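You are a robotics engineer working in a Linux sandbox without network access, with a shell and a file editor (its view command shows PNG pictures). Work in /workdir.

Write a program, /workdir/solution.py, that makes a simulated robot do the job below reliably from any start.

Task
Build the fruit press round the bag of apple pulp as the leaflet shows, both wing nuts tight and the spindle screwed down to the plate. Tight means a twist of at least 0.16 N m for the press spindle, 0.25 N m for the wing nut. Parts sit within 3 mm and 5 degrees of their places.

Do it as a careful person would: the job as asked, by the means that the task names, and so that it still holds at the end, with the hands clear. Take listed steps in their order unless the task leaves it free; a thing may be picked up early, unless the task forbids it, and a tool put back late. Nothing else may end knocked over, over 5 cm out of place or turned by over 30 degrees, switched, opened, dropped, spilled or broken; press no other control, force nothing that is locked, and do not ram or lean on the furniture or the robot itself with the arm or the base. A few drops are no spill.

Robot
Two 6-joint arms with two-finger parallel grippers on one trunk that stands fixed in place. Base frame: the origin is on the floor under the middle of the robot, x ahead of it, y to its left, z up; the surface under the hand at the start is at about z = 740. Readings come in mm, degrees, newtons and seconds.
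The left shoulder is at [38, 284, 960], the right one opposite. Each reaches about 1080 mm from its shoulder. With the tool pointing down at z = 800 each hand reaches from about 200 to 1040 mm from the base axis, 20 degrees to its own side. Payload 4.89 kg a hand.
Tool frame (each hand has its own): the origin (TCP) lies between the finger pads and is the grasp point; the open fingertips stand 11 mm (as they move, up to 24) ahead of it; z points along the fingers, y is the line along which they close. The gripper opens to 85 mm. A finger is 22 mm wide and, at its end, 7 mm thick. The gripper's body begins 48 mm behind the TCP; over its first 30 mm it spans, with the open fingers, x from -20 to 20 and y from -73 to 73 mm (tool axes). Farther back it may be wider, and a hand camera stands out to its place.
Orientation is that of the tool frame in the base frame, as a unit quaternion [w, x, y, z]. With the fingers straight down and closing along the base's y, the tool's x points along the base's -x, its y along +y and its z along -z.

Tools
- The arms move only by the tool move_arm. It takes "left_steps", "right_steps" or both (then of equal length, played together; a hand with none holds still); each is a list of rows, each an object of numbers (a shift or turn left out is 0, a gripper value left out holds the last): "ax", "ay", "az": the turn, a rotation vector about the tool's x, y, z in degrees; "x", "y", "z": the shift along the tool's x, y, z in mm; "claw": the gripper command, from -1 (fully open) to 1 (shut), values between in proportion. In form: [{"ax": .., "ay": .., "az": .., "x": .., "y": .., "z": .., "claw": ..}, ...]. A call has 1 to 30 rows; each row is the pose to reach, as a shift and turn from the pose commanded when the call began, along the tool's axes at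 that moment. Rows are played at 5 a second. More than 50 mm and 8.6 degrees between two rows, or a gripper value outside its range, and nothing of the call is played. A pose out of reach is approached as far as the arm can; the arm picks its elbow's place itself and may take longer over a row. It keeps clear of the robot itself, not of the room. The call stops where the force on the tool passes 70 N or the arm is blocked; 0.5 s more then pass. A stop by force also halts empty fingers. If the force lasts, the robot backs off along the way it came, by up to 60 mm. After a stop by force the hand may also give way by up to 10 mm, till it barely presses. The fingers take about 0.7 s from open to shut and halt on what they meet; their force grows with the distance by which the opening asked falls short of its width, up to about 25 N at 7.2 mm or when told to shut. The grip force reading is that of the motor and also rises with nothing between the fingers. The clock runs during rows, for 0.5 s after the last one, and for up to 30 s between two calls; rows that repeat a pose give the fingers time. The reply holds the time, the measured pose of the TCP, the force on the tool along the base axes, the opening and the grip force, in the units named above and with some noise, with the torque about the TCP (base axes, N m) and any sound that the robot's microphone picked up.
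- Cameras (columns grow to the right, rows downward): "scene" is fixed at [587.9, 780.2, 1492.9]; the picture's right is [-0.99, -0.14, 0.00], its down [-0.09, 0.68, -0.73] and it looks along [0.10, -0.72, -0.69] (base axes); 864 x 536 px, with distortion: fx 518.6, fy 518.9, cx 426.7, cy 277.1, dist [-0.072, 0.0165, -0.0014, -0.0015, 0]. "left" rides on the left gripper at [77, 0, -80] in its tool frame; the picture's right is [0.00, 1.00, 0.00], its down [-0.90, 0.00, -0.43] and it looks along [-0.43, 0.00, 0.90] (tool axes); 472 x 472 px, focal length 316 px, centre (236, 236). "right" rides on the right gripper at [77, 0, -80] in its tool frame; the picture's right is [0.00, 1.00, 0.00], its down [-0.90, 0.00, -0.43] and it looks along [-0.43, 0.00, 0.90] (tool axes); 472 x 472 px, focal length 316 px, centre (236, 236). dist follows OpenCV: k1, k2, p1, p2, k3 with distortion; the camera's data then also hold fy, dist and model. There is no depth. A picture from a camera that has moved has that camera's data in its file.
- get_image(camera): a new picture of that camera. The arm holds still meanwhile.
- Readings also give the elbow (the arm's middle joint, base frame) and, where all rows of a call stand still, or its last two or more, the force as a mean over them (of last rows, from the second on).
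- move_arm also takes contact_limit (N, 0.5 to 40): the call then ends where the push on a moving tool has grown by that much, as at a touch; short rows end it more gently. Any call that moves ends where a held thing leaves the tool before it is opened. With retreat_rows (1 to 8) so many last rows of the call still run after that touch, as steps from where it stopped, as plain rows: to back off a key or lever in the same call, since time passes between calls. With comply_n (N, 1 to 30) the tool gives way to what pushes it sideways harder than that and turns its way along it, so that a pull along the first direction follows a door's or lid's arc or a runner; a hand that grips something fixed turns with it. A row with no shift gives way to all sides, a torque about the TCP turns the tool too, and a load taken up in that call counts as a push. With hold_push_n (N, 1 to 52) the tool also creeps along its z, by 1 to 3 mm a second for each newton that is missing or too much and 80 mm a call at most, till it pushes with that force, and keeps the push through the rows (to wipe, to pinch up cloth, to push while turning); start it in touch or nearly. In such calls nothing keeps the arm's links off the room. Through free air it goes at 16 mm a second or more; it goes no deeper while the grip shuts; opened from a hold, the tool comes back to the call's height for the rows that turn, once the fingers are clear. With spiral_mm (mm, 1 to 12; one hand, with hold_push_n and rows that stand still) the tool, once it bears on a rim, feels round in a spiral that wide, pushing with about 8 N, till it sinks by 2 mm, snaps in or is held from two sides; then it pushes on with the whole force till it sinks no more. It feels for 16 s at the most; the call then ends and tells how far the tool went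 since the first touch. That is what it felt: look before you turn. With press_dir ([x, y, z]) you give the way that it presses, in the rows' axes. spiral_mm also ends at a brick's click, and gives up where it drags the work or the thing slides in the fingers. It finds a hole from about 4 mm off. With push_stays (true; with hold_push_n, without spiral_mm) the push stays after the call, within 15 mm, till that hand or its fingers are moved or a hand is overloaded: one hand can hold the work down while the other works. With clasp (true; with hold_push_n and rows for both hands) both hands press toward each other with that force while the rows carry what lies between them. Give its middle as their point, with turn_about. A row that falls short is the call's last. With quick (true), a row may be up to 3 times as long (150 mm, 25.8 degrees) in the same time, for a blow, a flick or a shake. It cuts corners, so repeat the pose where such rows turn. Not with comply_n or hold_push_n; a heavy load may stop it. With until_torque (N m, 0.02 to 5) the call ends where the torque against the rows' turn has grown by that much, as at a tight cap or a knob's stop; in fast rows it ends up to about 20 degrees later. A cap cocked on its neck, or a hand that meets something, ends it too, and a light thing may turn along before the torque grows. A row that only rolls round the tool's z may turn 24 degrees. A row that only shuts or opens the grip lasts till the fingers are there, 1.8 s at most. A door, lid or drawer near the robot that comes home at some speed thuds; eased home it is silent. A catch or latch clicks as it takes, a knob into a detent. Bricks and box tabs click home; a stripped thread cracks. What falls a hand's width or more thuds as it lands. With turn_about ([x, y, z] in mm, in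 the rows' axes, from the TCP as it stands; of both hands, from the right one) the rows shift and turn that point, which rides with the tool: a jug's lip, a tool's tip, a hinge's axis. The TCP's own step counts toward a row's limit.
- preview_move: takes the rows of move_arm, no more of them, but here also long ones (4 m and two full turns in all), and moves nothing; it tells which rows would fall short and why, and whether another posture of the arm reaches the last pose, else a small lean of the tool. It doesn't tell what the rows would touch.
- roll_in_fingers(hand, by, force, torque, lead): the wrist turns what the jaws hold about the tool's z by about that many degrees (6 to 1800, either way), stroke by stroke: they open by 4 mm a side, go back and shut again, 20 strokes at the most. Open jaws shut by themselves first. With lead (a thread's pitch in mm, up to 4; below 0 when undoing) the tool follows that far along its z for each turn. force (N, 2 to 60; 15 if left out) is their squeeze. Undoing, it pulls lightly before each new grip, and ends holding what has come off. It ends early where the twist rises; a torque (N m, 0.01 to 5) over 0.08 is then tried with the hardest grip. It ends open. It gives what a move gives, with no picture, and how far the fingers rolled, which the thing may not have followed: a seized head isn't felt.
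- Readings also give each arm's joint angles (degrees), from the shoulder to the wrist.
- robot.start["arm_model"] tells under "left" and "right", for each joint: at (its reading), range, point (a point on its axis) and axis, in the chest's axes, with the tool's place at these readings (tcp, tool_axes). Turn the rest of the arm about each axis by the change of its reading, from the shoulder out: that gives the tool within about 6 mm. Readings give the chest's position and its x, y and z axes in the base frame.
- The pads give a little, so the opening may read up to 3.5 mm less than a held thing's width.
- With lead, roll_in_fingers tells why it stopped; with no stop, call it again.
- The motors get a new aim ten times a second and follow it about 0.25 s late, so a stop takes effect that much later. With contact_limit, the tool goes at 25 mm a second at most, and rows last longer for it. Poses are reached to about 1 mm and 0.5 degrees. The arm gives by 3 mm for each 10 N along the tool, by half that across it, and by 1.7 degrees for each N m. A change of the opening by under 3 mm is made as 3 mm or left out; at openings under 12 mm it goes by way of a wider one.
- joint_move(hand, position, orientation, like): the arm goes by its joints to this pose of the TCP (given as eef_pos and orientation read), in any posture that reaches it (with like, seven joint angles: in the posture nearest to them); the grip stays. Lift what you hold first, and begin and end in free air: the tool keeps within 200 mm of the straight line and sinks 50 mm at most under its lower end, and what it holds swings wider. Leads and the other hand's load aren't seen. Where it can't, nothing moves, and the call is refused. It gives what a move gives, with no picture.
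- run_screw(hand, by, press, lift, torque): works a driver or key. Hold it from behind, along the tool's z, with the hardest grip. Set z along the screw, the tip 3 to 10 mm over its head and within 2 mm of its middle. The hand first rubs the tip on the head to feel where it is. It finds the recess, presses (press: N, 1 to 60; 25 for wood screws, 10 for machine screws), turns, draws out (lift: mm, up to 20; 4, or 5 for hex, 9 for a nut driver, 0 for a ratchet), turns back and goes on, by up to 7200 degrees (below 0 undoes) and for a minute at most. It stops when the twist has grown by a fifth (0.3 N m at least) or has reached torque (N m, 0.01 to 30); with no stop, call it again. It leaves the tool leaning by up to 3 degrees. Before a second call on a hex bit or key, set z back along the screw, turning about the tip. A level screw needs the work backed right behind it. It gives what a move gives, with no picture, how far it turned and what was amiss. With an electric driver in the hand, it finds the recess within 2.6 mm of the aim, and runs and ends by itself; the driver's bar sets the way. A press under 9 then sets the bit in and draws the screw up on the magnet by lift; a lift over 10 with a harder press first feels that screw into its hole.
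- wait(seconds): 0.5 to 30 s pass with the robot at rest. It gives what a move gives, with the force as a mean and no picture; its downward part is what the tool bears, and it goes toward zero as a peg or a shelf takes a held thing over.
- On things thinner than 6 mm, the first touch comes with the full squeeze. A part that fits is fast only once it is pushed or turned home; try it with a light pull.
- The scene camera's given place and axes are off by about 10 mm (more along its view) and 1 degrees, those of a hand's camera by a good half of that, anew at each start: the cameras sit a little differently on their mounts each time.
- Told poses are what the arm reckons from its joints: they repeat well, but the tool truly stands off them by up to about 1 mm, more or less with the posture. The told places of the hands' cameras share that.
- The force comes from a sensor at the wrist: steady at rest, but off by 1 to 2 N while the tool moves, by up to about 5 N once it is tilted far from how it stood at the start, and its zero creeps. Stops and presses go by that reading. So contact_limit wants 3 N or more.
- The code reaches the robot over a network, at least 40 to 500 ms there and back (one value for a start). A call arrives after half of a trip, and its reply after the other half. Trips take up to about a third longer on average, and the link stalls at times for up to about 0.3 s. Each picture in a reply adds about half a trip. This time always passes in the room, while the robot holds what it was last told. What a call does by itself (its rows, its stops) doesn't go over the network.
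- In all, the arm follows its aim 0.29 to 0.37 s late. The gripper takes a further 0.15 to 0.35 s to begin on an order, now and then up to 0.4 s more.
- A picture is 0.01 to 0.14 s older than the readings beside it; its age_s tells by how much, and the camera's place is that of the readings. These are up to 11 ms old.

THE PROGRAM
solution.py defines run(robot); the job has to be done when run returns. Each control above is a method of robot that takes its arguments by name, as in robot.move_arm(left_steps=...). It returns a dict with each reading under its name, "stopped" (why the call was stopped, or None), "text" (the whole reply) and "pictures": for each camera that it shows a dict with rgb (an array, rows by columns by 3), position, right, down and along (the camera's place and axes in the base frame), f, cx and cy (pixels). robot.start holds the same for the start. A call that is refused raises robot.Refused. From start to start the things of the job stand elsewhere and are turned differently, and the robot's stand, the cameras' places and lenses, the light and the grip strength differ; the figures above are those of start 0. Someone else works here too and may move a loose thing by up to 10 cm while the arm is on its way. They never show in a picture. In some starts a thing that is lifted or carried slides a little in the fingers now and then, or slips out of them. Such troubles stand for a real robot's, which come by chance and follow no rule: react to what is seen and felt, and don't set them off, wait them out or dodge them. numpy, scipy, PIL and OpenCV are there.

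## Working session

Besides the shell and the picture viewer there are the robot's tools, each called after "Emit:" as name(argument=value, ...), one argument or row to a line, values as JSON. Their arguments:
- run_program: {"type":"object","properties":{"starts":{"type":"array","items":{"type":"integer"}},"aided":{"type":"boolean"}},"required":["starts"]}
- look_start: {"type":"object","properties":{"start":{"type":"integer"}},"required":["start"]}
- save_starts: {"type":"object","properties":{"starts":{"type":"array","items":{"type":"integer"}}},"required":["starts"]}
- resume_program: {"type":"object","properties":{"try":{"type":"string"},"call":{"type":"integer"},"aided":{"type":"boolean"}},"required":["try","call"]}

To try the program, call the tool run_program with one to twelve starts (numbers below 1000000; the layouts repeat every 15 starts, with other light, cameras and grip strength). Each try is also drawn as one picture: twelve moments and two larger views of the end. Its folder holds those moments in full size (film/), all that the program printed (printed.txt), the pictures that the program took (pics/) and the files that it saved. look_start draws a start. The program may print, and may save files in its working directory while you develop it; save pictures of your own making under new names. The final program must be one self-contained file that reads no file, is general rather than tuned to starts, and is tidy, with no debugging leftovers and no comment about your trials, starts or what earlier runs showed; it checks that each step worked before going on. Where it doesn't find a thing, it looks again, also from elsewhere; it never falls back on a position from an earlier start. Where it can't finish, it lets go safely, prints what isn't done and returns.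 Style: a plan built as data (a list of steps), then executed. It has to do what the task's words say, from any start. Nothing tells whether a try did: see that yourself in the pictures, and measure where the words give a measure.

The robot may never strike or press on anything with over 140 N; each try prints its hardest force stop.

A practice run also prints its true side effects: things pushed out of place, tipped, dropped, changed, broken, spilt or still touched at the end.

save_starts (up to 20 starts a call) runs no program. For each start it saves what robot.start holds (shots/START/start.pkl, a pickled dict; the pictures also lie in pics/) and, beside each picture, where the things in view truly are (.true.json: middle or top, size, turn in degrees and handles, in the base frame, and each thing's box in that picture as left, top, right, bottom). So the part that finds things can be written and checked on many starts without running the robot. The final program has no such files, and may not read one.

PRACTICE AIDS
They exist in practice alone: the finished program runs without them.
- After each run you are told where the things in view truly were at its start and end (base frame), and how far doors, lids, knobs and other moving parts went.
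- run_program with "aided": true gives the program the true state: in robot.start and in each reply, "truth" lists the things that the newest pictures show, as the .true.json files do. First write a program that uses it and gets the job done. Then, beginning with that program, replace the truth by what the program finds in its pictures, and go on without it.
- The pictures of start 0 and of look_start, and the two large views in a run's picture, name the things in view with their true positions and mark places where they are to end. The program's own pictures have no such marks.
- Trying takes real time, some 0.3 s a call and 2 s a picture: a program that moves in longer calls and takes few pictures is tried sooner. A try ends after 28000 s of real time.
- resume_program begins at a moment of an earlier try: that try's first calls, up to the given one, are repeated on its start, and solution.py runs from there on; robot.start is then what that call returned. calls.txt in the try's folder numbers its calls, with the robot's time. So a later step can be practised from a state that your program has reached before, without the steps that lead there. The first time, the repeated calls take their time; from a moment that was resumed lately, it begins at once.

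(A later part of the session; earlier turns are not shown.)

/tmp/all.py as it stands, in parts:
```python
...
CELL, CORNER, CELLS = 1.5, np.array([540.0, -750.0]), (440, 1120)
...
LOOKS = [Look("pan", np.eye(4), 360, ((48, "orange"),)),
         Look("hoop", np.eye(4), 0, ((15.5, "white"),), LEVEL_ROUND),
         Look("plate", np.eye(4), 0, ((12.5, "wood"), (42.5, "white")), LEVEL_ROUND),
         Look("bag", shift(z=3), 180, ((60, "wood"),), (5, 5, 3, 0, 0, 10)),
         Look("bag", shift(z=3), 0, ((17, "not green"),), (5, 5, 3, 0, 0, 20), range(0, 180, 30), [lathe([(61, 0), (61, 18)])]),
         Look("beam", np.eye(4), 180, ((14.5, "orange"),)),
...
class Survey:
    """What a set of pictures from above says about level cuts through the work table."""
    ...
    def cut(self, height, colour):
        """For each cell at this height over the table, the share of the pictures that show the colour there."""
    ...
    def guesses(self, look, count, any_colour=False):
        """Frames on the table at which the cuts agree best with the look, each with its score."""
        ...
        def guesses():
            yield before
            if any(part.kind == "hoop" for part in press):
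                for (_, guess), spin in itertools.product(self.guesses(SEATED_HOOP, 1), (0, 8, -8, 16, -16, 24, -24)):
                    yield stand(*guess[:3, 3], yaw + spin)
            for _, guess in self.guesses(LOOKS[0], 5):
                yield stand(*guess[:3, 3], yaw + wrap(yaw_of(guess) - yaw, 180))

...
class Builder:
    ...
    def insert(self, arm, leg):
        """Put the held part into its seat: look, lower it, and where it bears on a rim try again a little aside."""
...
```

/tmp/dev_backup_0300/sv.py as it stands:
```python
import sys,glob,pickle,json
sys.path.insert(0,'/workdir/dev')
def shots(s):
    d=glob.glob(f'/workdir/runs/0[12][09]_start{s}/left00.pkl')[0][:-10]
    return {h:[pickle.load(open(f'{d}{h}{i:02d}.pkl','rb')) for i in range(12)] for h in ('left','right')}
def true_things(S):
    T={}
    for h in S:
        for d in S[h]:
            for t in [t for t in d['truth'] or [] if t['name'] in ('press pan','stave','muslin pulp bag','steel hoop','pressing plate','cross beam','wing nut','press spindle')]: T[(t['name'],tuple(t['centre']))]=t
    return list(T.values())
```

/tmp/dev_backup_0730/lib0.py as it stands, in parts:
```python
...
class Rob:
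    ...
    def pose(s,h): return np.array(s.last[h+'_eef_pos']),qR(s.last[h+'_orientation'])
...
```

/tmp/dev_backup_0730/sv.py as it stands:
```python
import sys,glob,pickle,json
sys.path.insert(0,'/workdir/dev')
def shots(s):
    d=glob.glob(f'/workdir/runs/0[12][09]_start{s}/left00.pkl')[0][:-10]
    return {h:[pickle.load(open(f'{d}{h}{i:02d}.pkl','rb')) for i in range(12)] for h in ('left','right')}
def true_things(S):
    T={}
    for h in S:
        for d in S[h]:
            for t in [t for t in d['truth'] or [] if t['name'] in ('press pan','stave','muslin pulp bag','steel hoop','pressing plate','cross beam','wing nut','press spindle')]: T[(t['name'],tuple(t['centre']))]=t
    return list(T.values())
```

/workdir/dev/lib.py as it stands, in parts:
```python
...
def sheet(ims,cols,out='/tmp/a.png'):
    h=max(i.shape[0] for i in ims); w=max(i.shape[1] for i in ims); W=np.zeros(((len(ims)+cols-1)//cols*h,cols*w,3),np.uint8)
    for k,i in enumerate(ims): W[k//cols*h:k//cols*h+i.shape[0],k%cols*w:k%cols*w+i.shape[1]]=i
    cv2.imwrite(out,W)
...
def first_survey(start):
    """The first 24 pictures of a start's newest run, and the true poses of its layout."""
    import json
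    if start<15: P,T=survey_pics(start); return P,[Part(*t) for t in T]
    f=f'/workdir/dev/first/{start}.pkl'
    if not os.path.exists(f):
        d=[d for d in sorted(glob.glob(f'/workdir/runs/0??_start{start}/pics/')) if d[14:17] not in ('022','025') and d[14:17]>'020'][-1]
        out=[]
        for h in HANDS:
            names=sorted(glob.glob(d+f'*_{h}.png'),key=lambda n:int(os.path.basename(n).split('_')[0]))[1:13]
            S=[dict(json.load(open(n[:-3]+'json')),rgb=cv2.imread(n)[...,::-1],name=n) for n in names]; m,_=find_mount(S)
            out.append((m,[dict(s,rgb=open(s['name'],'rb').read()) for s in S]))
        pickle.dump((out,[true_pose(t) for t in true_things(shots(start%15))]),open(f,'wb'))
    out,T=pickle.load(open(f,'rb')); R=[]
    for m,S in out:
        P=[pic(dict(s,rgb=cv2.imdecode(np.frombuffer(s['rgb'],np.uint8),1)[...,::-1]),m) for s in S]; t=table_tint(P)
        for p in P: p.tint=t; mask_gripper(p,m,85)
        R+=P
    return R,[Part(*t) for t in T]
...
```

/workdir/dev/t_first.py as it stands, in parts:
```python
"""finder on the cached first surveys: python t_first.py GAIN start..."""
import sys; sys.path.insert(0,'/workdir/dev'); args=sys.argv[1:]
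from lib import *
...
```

Emit:
run_program(
  starts=[100,101,102,103,104,105,106,107,108,109,110,114],
  aided=true,
)

```text
start 100: the program ran to its end; ended at 3120 s after 1340 calls; force stops 0; side effects: none; picture: runs/030_start100/film.png
truly, at the start (base frame, mm): press pan middle [918.0, 164.0, 834.0], turned 109.0 degrees; stave middle [737.0, 277.0, 786.0], turned -11.0 degrees; stave middle [694.0, 470.0, 786.0], turned 166.0 degrees; stave middle [692.0, 334.0, 786.0], turned -16.0 degrees; stave middle [736.0, 214.0, 786.0], turned 119.0 degrees; stave middle [799.0, 591.0, 786.0], turned 149.0 degrees; stave middle [680.0, 395.0, 786.0], turned 80.0 degrees; stave middle [892.0, 445.0, 745.0], turned 99.0 degrees; stave middle [873.0, 336.0, 786.0], turned -135.0 degrees; muslin pulp bag middle [909.0, -72.0, 778.0], turned 10.0 degrees; steel hoop middle [940.0, 540.0, 748.0], turned 140.0 degrees; pressing plate middle [716.0, 62.0, 762.0], turned -83.0 degrees; cross beam middle [788.0, -172.0, 751.0], turned -90.0 degrees; wing nut middle [983.0, -197.0, 750.0], turned -114.0 degrees; wing nut middle [717.0, -62.0, 750.0], turned 81.0 degrees; press spindle middle [871.0, -267.0, 794.0], turned -116.0 degrees
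truly, at the end (base frame, mm): press pan middle [918.0, 164.0, 834.0], turned 109.0 degrees; stave middle [737.0, 277.0, 786.0], turned -11.0 degrees; stave middle [694.0, 470.0, 786.0], turned 166.0 degrees; stave middle [692.0, 334.0, 786.0], turned -16.0 degrees; stave middle [736.0, 214.0, 786.0], turned 119.0 degrees; stave middle [799.0, 591.0, 786.0], turned 149.0 degrees; stave middle [680.0, 395.0, 786.0], turned 80.0 degrees; stave middle [892.0, 445.0, 745.0], turned 99.0 degrees; stave middle [873.0, 336.0, 786.0], turned -135.0 degrees; muslin pulp bag middle [909.0, -72.0, 778.0], turned 10.0 degrees; steel hoop middle [940.0, 540.0, 748.0], turned 140.0 degrees; pressing plate middle [716.0, 62.0, 762.0], turned -83.0 degrees; cross beam middle [788.0, -172.0, 751.0], turned -90.0 degrees; wing nut middle [983.0, -197.0, 750.0], turned -114.0 degrees; wing nut middle [717.0, -62.0, 750.0], turned 81.0 degrees; press spindle middle [871.0, -267.0, 794.0], turned -116.0 degrees
Trouble at 'find the parts': the pan is not to be seen
Trouble at 'find the parts': the pan is not to be seen
Trouble at 'find the parts': the pan is not to be seen
Trouble at 'find the parts': the pan is not to be seen
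Trouble at 'find the parts': the pan is not to be seen
Trouble at 'find the parts': the pan is not to be seen
Trouble at 'find the parts': the pan is not to be seen
Trouble at 'find the parts': the pan is not to be seen
Trouble at 'find the parts': the pan is not to be seen
Not done from: find the parts

start 101: the program ran to its end; ended at 2405 s after 984 calls; force stops 0; side effects: none; picture: runs/030_start101/film.png
truly, at the start (base frame, mm): press pan middle [799.0, 128.0, 834.0], turned 80.0 degrees; stave middle [872.0, 375.0, 786.0], turned -112.0 degrees; stave middle [644.0, 397.0, 786.0], turned -107.0 degrees; stave middle [778.0, 622.0, 786.0], turned 39.0 degrees; stave middle [836.0, 544.0, 786.0], turned 39.0 degrees; stave middle [914.0, 327.0, 786.0], turned -132.0 degrees; stave middle [670.0, 621.0, 786.0], turned -151.0 degrees; stave middle [859.0, 292.0, 786.0], turned -143.0 degrees; stave middle [648.0, 126.0, 786.0], turned 50.0 degrees; muslin pulp bag middle [796.0, -120.0, 778.0], turned 5.0 degrees; steel hoop middle [1066.0, 403.0, 748.0], turned 101.0 degrees; pressing plate middle [975.0, -91.0, 762.0], turned -114.0 degrees; cross beam middle [670.0, -200.0, 751.0], turned -77.0 degrees; wing nut middle [968.0, -348.0, 750.0], turned 94.0 degrees; wing nut middle [894.0, -302.0, 750.0], turned 150.0 degrees; press spindle middle [1030.0, -226.0, 794.0], turned -103.0 degrees
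truly, at the end (base frame, mm): press pan middle [800.0, 128.0, 834.0], turned 80.0 degrees; stave middle [841.0, 141.0, 836.0], turned -77.0 degrees; stave middle [738.0, 119.0, 836.0], turned 102.0 degrees; stave middle [818.0, 174.0, 836.0], turned 147.0 degrees; stave middle [745.0, 159.0, 836.0], turned 57.0 degrees; stave middle [778.0, 181.0, 836.0], turned 12.0 degrees; muslin pulp bag middle [790.0, 130.0, 823.0], turned -101.0 degrees; steel hoop middle [790.0, 129.0, 877.0], turned 98.0 degrees; pressing plate middle [790.0, 130.0, 878.0], turned -94.0 degrees; cross beam middle [790.0, 129.0, 916.0], turned 80.0 degrees; wing nut middle [808.0, 228.0, 931.0], turned 78.0 degrees; wing nut middle [772.0, 32.0, 931.0], turned 89.0 degrees; press spindle middle [790.0, 129.0, 949.0], turned 29.0 degrees; stave rack middle [730.0, 430.0, 751.0], turned -90.0 degrees
Trouble at 'put the hoop on the staves': the hoop was let go for practice
Trouble at 'put the plate on the bag': the plate is not where it should be
Trouble at 'put wing nut 1 on its post': the nut was let go for practice
Trouble at 'put the spindle in the beam': the spindle was let go for practice
The press is built.

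start 102: the program ran to its end; ended at 1931 s after 830 calls; force stops 0; side effects: none; picture: runs/030_start102/film.png
truly, at the start (base frame, mm): press pan middle [907.0, 105.0, 834.0], turned -3.0 degrees; stave middle [660.0, 221.0, 786.0], turned 43.0 degrees; stave middle [724.0, 626.0, 786.0], turned 19.0 degrees; stave middle [671.0, 117.0, 786.0], turned -70.0 degrees; stave middle [926.0, 275.0, 786.0], turned 125.0 degrees; stave middle [637.0, 361.0, 786.0], turned 123.0 degrees; stave middle [800.0, 274.0, 786.0], turned -168.0 degrees; stave middle [750.0, 217.0, 786.0], turned 40.0 degrees; stave middle [682.0, 280.0, 786.0], turned -120.0 degrees; muslin pulp bag middle [840.0, -79.0, 778.0], turned 0.0 degrees; steel hoop middle [973.0, 533.0, 748.0], turned -22.0 degrees; pressing plate middle [764.0, -235.0, 762.0], turned 108.0 degrees; cross beam middle [645.0, -232.0, 751.0], turned 96.0 degrees; wing nut middle [1030.0, -166.0, 750.0], turned -153.0 degrees; wing nut middle [739.0, -91.0, 750.0], turned -107.0 degrees; press spindle middle [901.0, -211.0, 794.0], turned -64.0 degrees
truly, at the end (base frame, mm): press pan middle [812.0, 117.0, 834.0], turned 37.0 degrees; stave middle [792.0, 177.0, 836.0], turned -165.0 degrees; stave middle [832.0, 171.0, 836.0], turned -31.0 degrees; muslin pulp bag middle [805.0, 126.0, 823.0], turned -142.0 degrees; steel hoop middle [806.0, 126.0, 877.0], turned -158.0 degrees; pressing plate middle [807.0, 125.0, 878.0], turned -5.0 degrees; cross beam middle [806.0, 126.0, 916.0], turned 37.0 degrees; wing nut middle [885.0, 186.0, 931.0], turned -93.0 degrees; wing nut middle [726.0, 65.0, 931.0], turned -114.0 degrees; press spindle middle [806.0, 126.0, 949.0], turned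 68.0 degrees; stave rack middle [730.0, 430.0, 751.0], turned -90.0 degrees
Trouble at 'put the bag in the pan': the bag was let go for practice
Trouble at 'put the hoop on the staves': the hoop was let go for practice
The press is built.

start 103: the simulator could not run this start; take another

start 104: the program ran to its end; ended at 2315 s after 1029 calls; force stops 0; side effects: none; picture: runs/030_start104/film.png
truly, at the start (base frame, mm): press pan middle [890.0, 124.0, 834.0], turned -83.0 degrees; stave middle [788.0, 422.0, 794.0], turned 101.0 degrees; stave middle [642.0, 249.0, 786.0], turned 138.0 degrees; stave middle [647.0, 173.0, 786.0], turned 170.0 degrees; stave middle [629.0, 454.0, 786.0], turned -145.0 degrees; stave middle [902.0, 539.0, 786.0], turned 114.0 degrees; stave middle [695.0, 359.0, 786.0], turned 43.0 degrees; stave middle [733.0, 10.0, 786.0], turned 91.0 degrees; stave middle [692.0, 590.0, 786.0], turned -45.0 degrees; muslin pulp bag middle [805.0, -85.0, 778.0], turned 0.0 degrees; steel hoop middle [937.0, 393.0, 748.0], turned 99.0 degrees; pressing plate middle [1030.0, -158.0, 762.0], turned -62.0 degrees; cross beam middle [678.0, -189.0, 751.0], turned -101.0 degrees; wing nut middle [804.0, -220.0, 750.0], turned 178.0 degrees; wing nut middle [837.0, -275.0, 750.0], turned 53.0 degrees; press spindle middle [918.0, -212.0, 794.0], turned -91.0 degrees
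truly, at the end (base frame, mm): press pan middle [820.0, 167.0, 834.0], turned -83.0 degrees; stave middle [805.0, 214.0, 836.0], turned 29.0 degrees; stave middle [857.0, 122.0, 836.0], turned -151.0 degrees; stave middle [780.0, 183.0, 836.0], turned -106.0 degrees; stave middle [785.0, 142.0, 836.0], turned -61.0 degrees; stave middle [845.0, 219.0, 836.0], turned -15.0 degrees; stave middle [817.0, 117.0, 836.0], turned 165.0 degrees; muslin pulp bag middle [830.0, 168.0, 823.0], turned 98.0 degrees; steel hoop middle [831.0, 169.0, 877.0], turned -29.0 degrees; pressing plate middle [832.0, 169.0, 878.0], turned -38.0 degrees; cross beam middle [832.0, 168.0, 916.0], turned 97.0 degrees; wing nut middle [818.0, 268.0, 931.0], turned 81.0 degrees; wing nut middle [843.0, 69.0, 931.0], turned 66.0 degrees; press spindle middle [832.0, 168.0, 949.0], turned -111.0 degrees
Trouble at 'put the plate on the bag': the plate was let go for practice
Trouble at 'put wing nut 1 on its post': the nut was let go for practice
Trouble at 'put the spindle in the beam': the spindle was let go for practice
Trouble at 'put the spindle in the beam': no spindle is to be had
Trouble at 'tighten the spindle in the beam': there is no free way for the arm
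The press is built.

start 105: the program ran to its end; ended at 2681 s after 1161 calls; force stops 0; side effects: none; picture: runs/030_start105/film.png
truly, at the start (base frame, mm): press pan middle [783.0, 2.0, 834.0], turned -178.0 degrees; stave middle [831.0, 481.0, 786.0], turned 10.0 degrees; stave middle [647.0, 142.0, 786.0], turned -74.0 degrees; stave middle [641.0, 382.0, 786.0], turned 175.0 degrees; stave middle [751.0, 185.0, 786.0], turned -105.0 degrees; stave middle [635.0, 237.0, 786.0], turned 90.0 degrees; stave middle [709.0, 173.0, 786.0], turned 84.0 degrees; stave middle [694.0, 128.0, 786.0], turned 7.0 degrees; stave middle [915.0, 207.0, 786.0], turned 39.0 degrees; muslin pulp bag middle [807.0, -190.0, 778.0], turned 6.0 degrees; steel hoop middle [879.0, 360.0, 748.0], turned -180.0 degrees; pressing plate middle [1007.0, -170.0, 762.0], turned -87.0 degrees; cross beam middle [673.0, -303.0, 751.0], turned 106.0 degrees; wing nut middle [920.0, -219.0, 750.0], turned -73.0 degrees; wing nut middle [942.0, -5.0, 750.0], turned 121.0 degrees; press spindle middle [921.0, -323.0, 794.0], turned -105.0 degrees
truly, at the end (base frame, mm): press pan middle [712.0, -10.0, 834.0], turned -169.0 degrees; stave middle [662.0, -10.0, 836.0], turned -101.0 degrees; stave middle [704.0, -72.0, 836.0], turned 169.0 degrees; stave middle [766.0, -30.0, 836.0], turned 79.0 degrees; stave middle [744.0, -64.0, 836.0], turned 34.0 degrees; stave middle [671.0, -50.0, 836.0], turned -56.0 degrees; steel hoop middle [715.0, -20.0, 877.0], turned -169.0 degrees; pressing plate middle [714.0, -20.0, 878.0], turned -62.0 degrees; cross beam middle [715.0, -19.0, 916.0], turned 11.0 degrees; wing nut middle [812.0, 0.0, 931.0], turned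 95.0 degrees; wing nut middle [616.0, -40.0, 931.0], turned -163.0 degrees; press spindle middle [715.0, -19.0, 949.0], turned 101.0 degrees
Trouble at 'put wing nut 1 on its post': the nut was let go for practice
Trouble at 'put the spindle in the beam': the spindle was let go for practice
Trouble at 'put the spindle in the beam': the spindle does not go into its seat
Trouble at 'tighten the spindle in the beam': there is no free way for the arm
The press is built.

start 106: the simulator could not run this start; take another

start 107: the program ran to its end; ended at 1766 s after 787 calls; force stops 0; side effects: none; picture: runs/030_start107/film.png
truly, at the start (base frame, mm): press pan middle [866.0, 133.0, 834.0], turned -27.0 degrees; stave middle [810.0, 460.0, 750.0], turned -114.0 degrees; stave middle [636.0, 37.0, 786.0], turned -46.0 degrees; stave middle [903.0, 309.0, 786.0], turned -101.0 degrees; stave middle [970.0, 307.0, 786.0], turned 146.0 degrees; stave middle [883.0, 457.0, 745.0], turned -116.0 degrees; stave middle [793.0, 355.0, 786.0], turned 49.0 degrees; stave middle [851.0, 392.0, 786.0], turned -138.0 degrees; stave middle [667.0, 125.0, 786.0], turned 165.0 degrees; muslin pulp bag middle [815.0, -96.0, 778.0], turned -2.0 degrees; steel hoop middle [993.0, 510.0, 748.0], turned 171.0 degrees; pressing plate middle [944.0, -83.0, 762.0], turned -89.0 degrees; cross beam middle [763.0, -336.0, 751.0], turned -145.0 degrees; wing nut middle [648.0, -143.0, 750.0], turned -123.0 degrees; wing nut middle [681.0, -65.0, 750.0], turned 28.0 degrees; press spindle middle [1048.0, -154.0, 794.0], turned -91.0 degrees
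truly, at the end (base frame, mm): press pan middle [782.0, 189.0, 834.0], turned -28.0 degrees; stave middle [782.0, 145.0, 836.0], turned 174.0 degrees; stave middle [734.0, 204.0, 836.0], turned 84.0 degrees; stave middle [828.0, 236.0, 837.0], turned 130.0 degrees; stave middle [746.0, 164.0, 836.0], turned -50.0 degrees; stave middle [821.0, 157.0, 836.0], turned 40.0 degrees; stave middle [795.0, 254.0, 837.0], turned -6.0 degrees; stave middle [754.0, 236.0, 836.0], turned -141.0 degrees; stave middle [837.0, 194.0, 836.0], turned 84.0 degrees; muslin pulp bag middle [788.0, 198.0, 823.0], turned 152.0 degrees; steel hoop middle [814.0, 249.0, 848.0], turned 151.0 degrees; pressing plate middle [944.0, -83.0, 762.0], turned -89.0 degrees; cross beam middle [763.0, -336.0, 751.0], turned -145.0 degrees; wing nut middle [648.0, -143.0, 750.0], turned -123.0 degrees; wing nut middle [681.0, -65.0, 750.0], turned 28.0 degrees; press spindle middle [1048.0, -154.0, 794.0], turned -91.0 degrees
Trouble at 'put the hoop on the staves': the hoop was let go for practice
Trouble at 'put the hoop on the staves': no hoop is to be had
Trouble at 'put the hoop on the staves': no hoop is to be had
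Trouble at 'put the hoop on the staves': no hoop is to be had
Trouble at 'put the hoop on the staves': no hoop is to be had
Trouble at 'put the hoop on the staves': no hoop is to be had
Trouble at 'put the hoop on the staves': no hoop is to be had
Trouble at 'put the hoop on the staves': no hoop is to be had
Trouble at 'put the hoop on the staves': no hoop is to be had
Not done from: put the hoop on the staves

start 108: the program ran to its end; ended at 1995 s after 881 calls; force stops 0; side effects: none; picture: runs/030_start108/film.png
truly, at the start (base frame, mm): press pan middle [776.0, 102.0, 834.0], turned -64.0 degrees; stave middle [811.0, 328.0, 786.0], turned -58.0 degrees; stave middle [639.0, 372.0, 786.0], turned -24.0 degrees; stave middle [828.0, 516.0, 786.0], turned 4.0 degrees; stave middle [819.0, 390.0, 786.0], turned 118.0 degrees; stave middle [891.0, 298.0, 786.0], turned -19.0 degrees; stave middle [643.0, 449.0, 786.0], turned -170.0 degrees; stave middle [667.0, 532.0, 786.0], turned -79.0 degrees; stave middle [951.0, 121.0, 786.0], turned 90.0 degrees; muslin pulp bag middle [808.0, -137.0, 778.0], turned -12.0 degrees; steel hoop middle [944.0, 454.0, 748.0], turned -16.0 degrees; pressing plate middle [1018.0, -172.0, 762.0], turned 10.0 degrees; cross beam middle [819.0, -382.0, 751.0], turned -96.0 degrees; wing nut middle [752.0, -296.0, 750.0], turned -96.0 degrees; wing nut middle [645.0, -253.0, 750.0], turned 112.0 degrees; press spindle middle [1009.0, -288.0, 794.0], turned -105.0 degrees
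truly, at the end (base frame, mm): press pan middle [771.0, 108.0, 834.0], turned -63.0 degrees; stave middle [776.0, 166.0, 836.0], turned -176.0 degrees; stave middle [820.0, 78.0, 836.0], turned -131.0 degrees; steel hoop middle [780.0, 113.0, 877.0], turned 177.0 degrees; pressing plate middle [782.0, 113.0, 878.0], turned 139.0 degrees; cross beam middle [781.0, 113.0, 916.0], turned -63.0 degrees; wing nut middle [825.0, 24.0, 931.0], turned 60.0 degrees; wing nut middle [735.0, 202.0, 931.0], turned 110.0 degrees; press spindle middle [781.0, 113.0, 949.0], turned -171.0 degrees; stave rack middle [730.0, 380.0, 751.0], turned -90.0 degrees
Trouble at 'put wing nut 2 on its post': the nut was let go for practice
Trouble at 'put the spindle in the beam': the spindle was let go for practice
Trouble at 'tighten the spindle in the beam': there is no free way for the arm
The press is built.

start 109: the simulator could not run this start; take another

start 110: the program ran to its end; ended at 3672 s after 1468 calls; force stops 0; side effects: fp beam on the floor; picture: runs/030_start110/film.png
truly, at the start (base frame, mm): press pan middle [815.0, 38.0, 834.0], turned -87.0 degrees; stave middle [647.0, 485.0, 786.0], turned 0.0 degrees; stave middle [906.0, 353.0, 786.0], turned 69.0 degrees; stave middle [843.0, 238.0, 786.0], turned -174.0 degrees; stave middle [800.0, 339.0, 786.0], turned 67.0 degrees; stave middle [861.0, 366.0, 786.0], turned -105.0 degrees; stave middle [849.0, 303.0, 786.0], turned -36.0 degrees; stave middle [992.0, 37.0, 786.0], turned 81.0 degrees; stave middle [647.0, 298.0, 786.0], turned -111.0 degrees; muslin pulp bag middle [819.0, -182.0, 778.0], turned 0.0 degrees; steel hoop middle [947.0, 253.0, 748.0],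 turned 92.0 degrees; pressing plate middle [961.0, -178.0, 762.0], turned 97.0 degrees; cross beam middle [678.0, -299.0, 751.0], turned -88.0 degrees; wing nut middle [808.0, -294.0, 750.0], turned -121.0 degrees; wing nut middle [667.0, 25.0, 750.0], turned 67.0 degrees; press spindle middle [992.0, -284.0, 794.0], turned -91.0 degrees
truly, at the end (base frame, mm): press pan middle [741.0, 83.0, 834.0], turned -96.0 degrees; stave middle [736.0, 133.0, 836.0], turned 17.0 degrees; stave middle [705.0, 107.0, 836.0], turned -118.0 degrees; stave middle [802.0, 97.0, 836.0], turned 107.0 degrees; stave middle [777.0, 128.0, 836.0], turned 152.0 degrees; muslin pulp bag middle [754.0, 85.0, 823.0], turned 82.0 degrees; steel hoop middle [752.0, 83.0, 877.0], turned 86.0 degrees; pressing plate middle [754.0, 83.0, 878.0], turned 100.0 degrees; cross beam middle [463.0, -220.0, 23.0], turned -63.0 degrees; wing nut middle [808.0, -294.0, 750.0], turned -121.0 degrees; wing nut middle [887.0, 205.0, 750.0], turned 0.0 degrees; press spindle middle [992.0, -284.0, 794.0], turned -91.0 degrees
Trouble at 'put the plate on the bag': the plate is not where it should be
Trouble at 'put the beam on the posts': the beam was let go for practice
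Trouble at 'put the beam on the posts': no beam is to be had
Trouble at 'put the beam on the posts': no beam is to be had
Trouble at 'put the beam on the posts': no beam is to be had
Trouble at 'put the beam on the posts': no beam is to be had
Trouble at 'put the beam on the posts': no beam is to be had
Trouble at 'put the beam on the posts': no beam is to be had
Trouble at 'put the beam on the posts': no beam is to be had
Not done from: put the beam on the posts

start 114: the program ran to its end; ended at 3729 s after 1645 calls; force stops 0; side effects: none; picture: runs/030_start114/film.png
truly, at the start (base frame, mm): press pan middle [877.0, 238.0, 834.0], turned -178.0 degrees; stave middle [874.0, 681.0, 786.0], turned -34.0 degrees; stave middle [818.0, 585.0, 786.0], turned -111.0 degrees; stave middle [764.0, 270.0, 745.0], turned -115.0 degrees; stave middle [826.0, 670.0, 786.0], turned -165.0 degrees; stave middle [752.0, 714.0, 786.0], turned 49.0 degrees; stave middle [671.0, 330.0, 745.0], turned -31.0 degrees; stave middle [654.0, 733.0, 786.0], turned 91.0 degrees; stave middle [691.0, 728.0, 786.0], turned -58.0 degrees; muslin pulp bag middle [768.0, 25.0, 778.0], turned 19.0 degrees; steel hoop middle [926.0, 439.0, 748.0], turned -172.0 degrees; pressing plate middle [916.0, 20.0, 762.0], turned -90.0 degrees; cross beam middle [751.0, -250.0, 751.0], turned -42.0 degrees; wing nut middle [644.0, -35.0, 750.0], turned 23.0 degrees; wing nut middle [881.0, -193.0, 750.0], turned -91.0 degrees; press spindle middle [951.0, -103.0, 794.0], turned -74.0 degrees
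truly, at the end (base frame, mm): press pan middle [827.0, 214.0, 834.0], turned -169.0 degrees; stave middle [881.0, 194.0, 836.0], turned -101.0 degrees; stave middle [785.0, 175.0, 836.0], turned 124.0 degrees; stave middle [873.0, 234.0, 836.0], turned -56.0 degrees; stave middle [778.0, 215.0, 836.0], turned -101.0 degrees; stave middle [800.0, 248.0, 836.0], turned 34.0 degrees; stave middle [840.0, 256.0, 836.0], turned 169.0 degrees; muslin pulp bag middle [829.0, 202.0, 823.0], turned 9.0 degrees; steel hoop middle [829.0, 203.0, 877.0], turned 64.0 degrees; pressing plate middle [830.0, 204.0, 878.0], turned -96.0 degrees; cross beam middle [829.0, 204.0, 916.0], turned 11.0 degrees; wing nut middle [927.0, 223.0, 931.0], turned 87.0 degrees; wing nut middle [731.0, 184.0, 931.0], turned -93.0 degrees; press spindle middle [811.0, 29.0, 765.0], turned 104.0 degrees; stave rack middle [730.0, 487.0, 751.0], turned -94.0 degrees; short divider middle [680.0, -814.0, 766.0], turned -90.0 degrees
Trouble at 'put the bag in the pan': the bag was let go for practice
Trouble at 'put stave 8 in its socket': the stave was let go for practice
Trouble at 'put the beam on the posts': the beam has left the fingers
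Trouble at 'put the beam on the posts': the beam has left the fingers
Trouble at 'put the beam on the posts': the left arm did not get where it was sent
Trouble at 'put the spindle in the beam': the spindle was let go for practice
Trouble at 'put the spindle in the beam': no spindle is to be had
Trouble at 'put the spindle in the beam': no spindle is to be had
Trouble at 'put the spindle in the beam': no spindle is to be had
Trouble at 'put the spindle in the beam': no spindle is to be had
Not done from: put the spindle in the beam
```

```bash
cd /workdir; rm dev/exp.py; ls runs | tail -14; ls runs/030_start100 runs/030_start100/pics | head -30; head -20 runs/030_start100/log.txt
```

```text
028_start50
028_start51
030_start100
030_start101
030_start102
030_start103
030_start104
030_start105
030_start106
030_start107
030_start108
030_start109
030_start110
030_start114
runs/030_start100:
calls.txt
film
film.png
log.txt
pics
printed.txt
solution.py
state

runs/030_start100/pics:
000_left.json
000_left.png
000_right.json
000_right.png
000_scene.json
000_scene.png
004_right.json
004_right.png
006_right.json
006_right.png
009_right.json
009_right.png
011_right.json
011_right.png
014_right.json
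014_right.png
016_right.json
016_right.png
019_right.json
     0 STEP find the parts call 0 cpu 1
    38 mount right 1.0
    76 mount left 0.76
   287 TROUBLE the pan is not to be seen | survey
   599 TROUBLE the pan is not to be seen | survey < recover
   918 TROUBLE the pan is not to be seen | survey < recover
  1286 TROUBLE the pan is not to be seen | survey < recover
  1651 TROUBLE the pan is not to be seen | survey < recover
  2007 TROUBLE the pan is not to be seen | survey < recover
  2367 TROUBLE the pan is not to be seen | survey < recover
  2724 TROUBLE the pan is not to be seen | survey < recover
  3084 TROUBLE the pan is not to be seen | survey < recover
```

View /workdir/runs/030_start100/film.png

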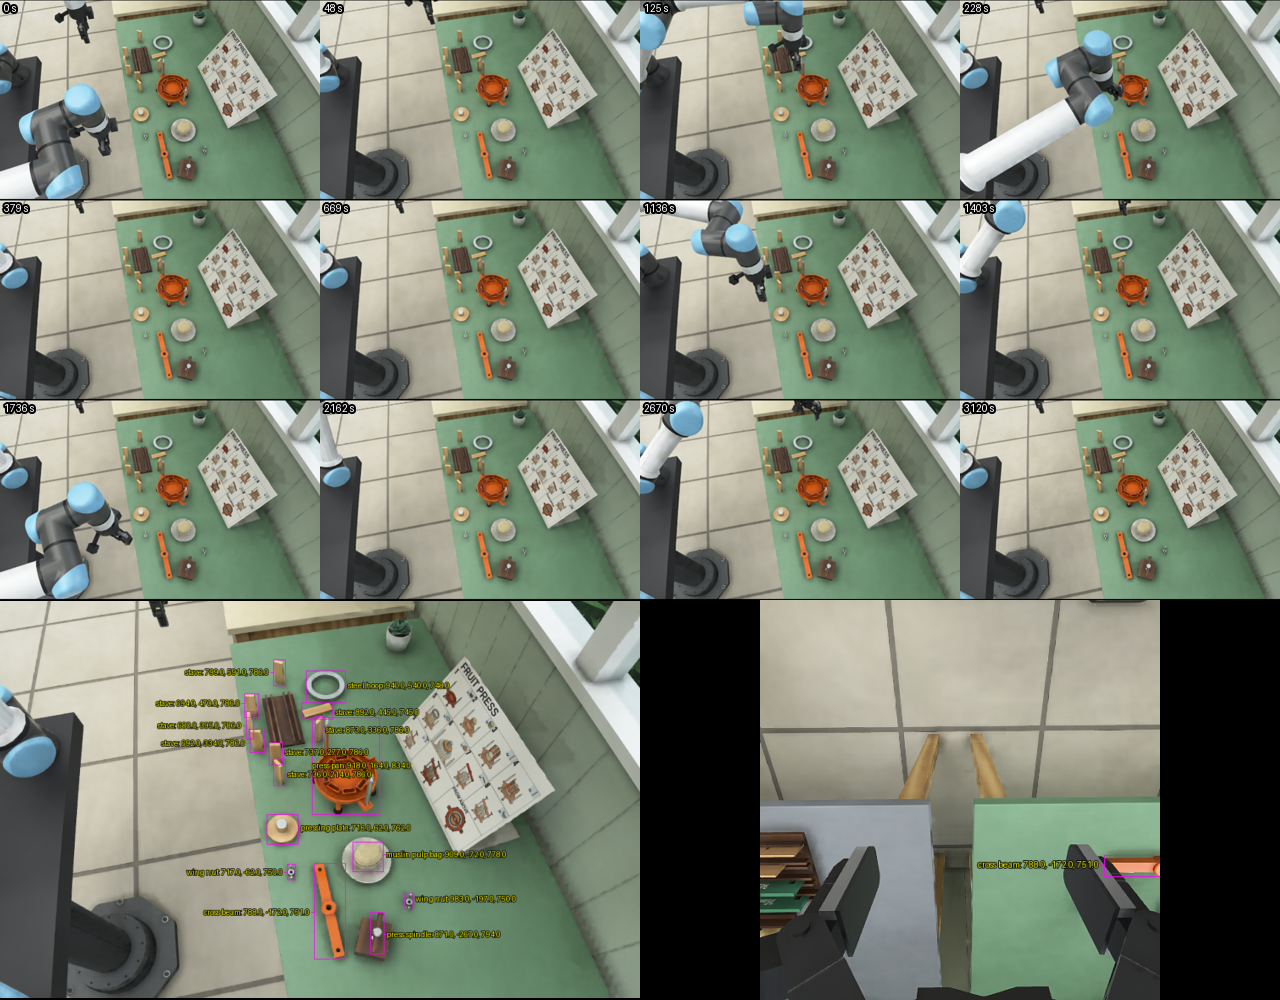

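```bash
cd /workdir/dev; export OMP_NUM_THREADS=1; cat t_first.py; cat > /tmp/k1.py <<'E'
import sys; sys.path.insert(0,'/workdir/dev')
from lib import *
for s in map(int,sys.argv[1:]):
    try:
        P,T=first_survey(s); print(s,len(P),P[0].tint,P[-1].tint,flush=True)
    except Exception as e: print(s,'ERR',repr(e))
E
sed -i 's/0??_start/0??_start/' lib.py; (python /tmp/k1.py 100 101 102 104 105 &  python /tmp/k1.py 107 108 110 114; wait); ls /workdir/runs/030_start103 /workdir/runs/030_start106; tail -5 /workdir/runs/030_start103/log.txt /workdir/runs/030_start106/log.txt /workdir/runs/030_start109/log.txt
```

```text
"""finder on the cached first surveys: python t_first.py GAIN start..."""
import sys; sys.path.insert(0,'/workdir/dev'); args=sys.argv[1:]
from lib import *
def err(p,T):
    t=min([t for t in T if t.kind==p.kind],key=lambda t:norm(middle_of(t)[:3,3]-middle_of(p)[:3,3])); return norm(middle_of(t)[:3,3]-middle_of(p)[:3,3])
gain=float(args[0]); hard='hard' in args
for s in [int(a) for a in args[1:] if a!='hard']:
    P,T=first_survey(s); t0=time.time()
    if gain!=1:
        Q=[]
        for p in P: q=Picture(np.minimum(p.rgb*gain,255),p.pose,p.focal,p.centre,p.tint); q.clear=p.clear; Q.append(q)
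        P=Q
    S=Survey(P,np.zeros(CELLS,np.float32)); parts=[]; row=f'{s:2d}'
    for kind in KINDS: parts+=S.find(kind,COUNTS.get(kind,1),parts)
    for kind in KINDS:
        F=[p for p in parts if p.kind==kind]; n=COUNTS.get(kind,1); mark=''
        if hard and sum(map(lambda p:1,F))<n:
            known=[p for p in parts if p.kind!=kind]; F=S.find_anyhow(kind,n,F,known); parts=known+F; mark='*'
        row+=f' {kind[:3]}{mark}'+','.join([f'{p.trust*100:.0f}'+(f'!{err(p,T):.0f}' if err(p,T)>4 else '') for p in sorted(F,key=lambda p:p.trust) if p is min(F,key=lambda p:p.trust) or err(p,T)>4]+['MISS']*(n-len(F)))
    print(row,f'{time.time()-t0:.0f}s',flush=True)
100 24 [-0.23 -0.25] [-0.24 -0.23]
107 24 [-0.23 -0.16] [-0.24 -0.19]
101 24 [-0.22 -0.21] [-0.25 -0.21]
108 24 [-0.19 -0.26] [-0.19 -0.26]
102 24 [-0.28 -0.18] [-0.26 -0.19]
110 24 [-0.27 -0.16] [-0.24 -0.2 ]
104 24 [-0.25 -0.18] [-0.26 -0.17]
114 24 [-0.16 -0.27] [-0.19 -0.24]
105 24 [-0.25 -0.2 ] [-0.2  -0.23]
/workdir/runs/030_start103:
log.txt
looks
pics
printed.txt
solution.py
state

/workdir/runs/030_start106:
log.txt
looks
pics
printed.txt
solution.py
statetail: option used in invalid context -- 5
```

```bash
cd /workdir/dev; export OMP_NUM_THREADS=1; for s in 103 106 109; do echo == $s; grep "STEP\|TROUBLE\|INJ\|SURVEY" /workdir/runs/030_start$s/log.txt | tail -n 8 | cut -c1-200; tail -n 3 /workdir/runs/030_start$s/log.txt | cut -c1-200; cat /workdir/runs/030_start$s/printed.txt; done; cat > /tmp/k2.py <<'E'
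import sys; sys.path.insert(0,'/workdir/dev')
from lib import *
P,T=first_survey(100)
S=Survey(P,np.zeros(CELLS,np.float32))
print(S.guesses(LOOKS[0],5)[:2], T[0].kind,T[0].pose[:3,3])
ims=[np.uint8(np.dstack([x*255]*3)) for x in (S.green,S.table,S.cut(48,'orange'))]
sheet(ims,1)
E
python /tmp/k2.py
```

```text
== 103
     0 STEP find the parts call 0 cpu 1
    84 SURVEY missing 0 cpu 78.04 pan(823,-24,801) bag(778,-249,778) sta(681,-4,787) sta(646,-71,787) sta(634,391,787) sta(630,17,787) sta(919,125,786) sta(621,228,787) sta(672,77,787) sta(830,140,787
    84 STEP bring the pan within reach call 50 cpu 79
   214 STEP put the bag in the pan call 87 cpu 125
   248 INJECTED bag row 16 of 18 [769.0, 43.6, 891.2] from pan 0.36
   248 TROUBLE the bag was let go for practice | _dropping < insert < carry_out < fit
   336 SURVEY missing 1 cpu 331.34 pan(767,44,801) sta(646,-71,787) sta(919,125,786) sta(899,-156,787) sta(634,391,786) sta(830,139,787) sta(621,228,786) sta(692,-140,787) sta(765,226,744,t0.63,l90) h
   450 SURVEY missing 1 cpu 576.26 pan(767,44,801) sta(646,-70,787) sta(692,-140,787) sta(634,391,786) sta(919,125,786) sta(899,-156,788) sta(621,228,786) sta(830,139,787) sta(696,334,750,t0.67,l90) h
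   250    TEXT heard: thud
   336 SURVEY missing 1 cpu 331.34 pan(767,44,801) sta(646,-71,787) sta(919,125,786) sta(899,-156,787) sta(634,391,786) sta(830,139,787) sta(621,228,786) sta(692,-140,787) sta(765,226,744,t0.63,l90) h
   450 SURVEY missing 1 cpu 576.26 pan(767,44,801) sta(646,-70,787) sta(692,-140,787) sta(634,391,786) sta(919,125,786) sta(899,-156,788) sta(621,228,786) sta(830,139,787) sta(696,334,750,t0.67,l90) h
Trouble at 'put the bag in the pan': the bag was let go for practice
== 106
   351 STEP put stave 4 in its socket call 162 cpu 130
   387 STEP put stave 5 in its socket call 181 cpu 134
   422 STEP put stave 6 in its socket call 198 cpu 137
   459 STEP put stave 7 in its socket call 216 cpu 140
   494 STEP put stave 8 in its socket call 234 cpu 143
   556 STEP put the hoop on the staves call 264 cpu 146
   592 STEP put the plate on the bag call 282 cpu 151
   602 TROUBLE the plate is not where it should be | look_at < take < carry_out < fit
   592 LEG plate right tilt 12 w 30 [958.8, -159.5, 740.0] -> the plate on the bag
   602    #73 part plate share 0.07 d [-1.9, -4.8, -0.0] a [0.0, 0.0, 1.5] ERR [-29.1, -88.3, -0.5] tilt 0.0/0
   602 TROUBLE the plate is not where it should be | look_at < take < carry_out < fit
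Trouble at 'put the plate on the bag': the plate is not where it should be
== 109
   270 STEP put stave 2 in its socket call 121 cpu 110
   328 STEP put stave 3 in its socket call 156 cpu 115
   363 STEP put stave 4 in its socket call 174 cpu 120
   401 STEP put stave 5 in its socket call 192 cpu 123
   448 STEP put stave 6 in its socket call 218 cpu 127
   507 STEP put stave 7 in its socket call 252 cpu 130
   544 STEP put stave 8 in its socket call 270 cpu 133
   664 STEP put the hoop on the staves call 341 cpu 137
   664    accept? [-1.4, 0.9] [0.3] 0.88 0.62
   664 STEP put the hoop on the staves call 341 cpu 137
   664 LEG hoop left tilt 0 w 20 [937.0, 464.7, 740.0] -> the hoop on the staves
[(np.float32(0.4809726), array([[  0.45,  -0.89,   0.  , 906.  ],
       [  0.89,   0.45,   0.  , 163.5 ],
       [  0.  ,   0.  ,   1.  , 740.  ],
       [  0.  ,   0.  ,   0.  ,   1.  ]])), (np.float32(0.45396698), array([[ -0.91,   0.41,   0.  , 918.  ],
       [ -0.41,  -0.91,   0.  , 175.5 ],
       [  0.  ,   0.  ,   1.  , 740.  ],
       [  0.  ,   0.  ,   0.  ,   1.  ]]))] pan [908.26 160.65 740.  ]
```

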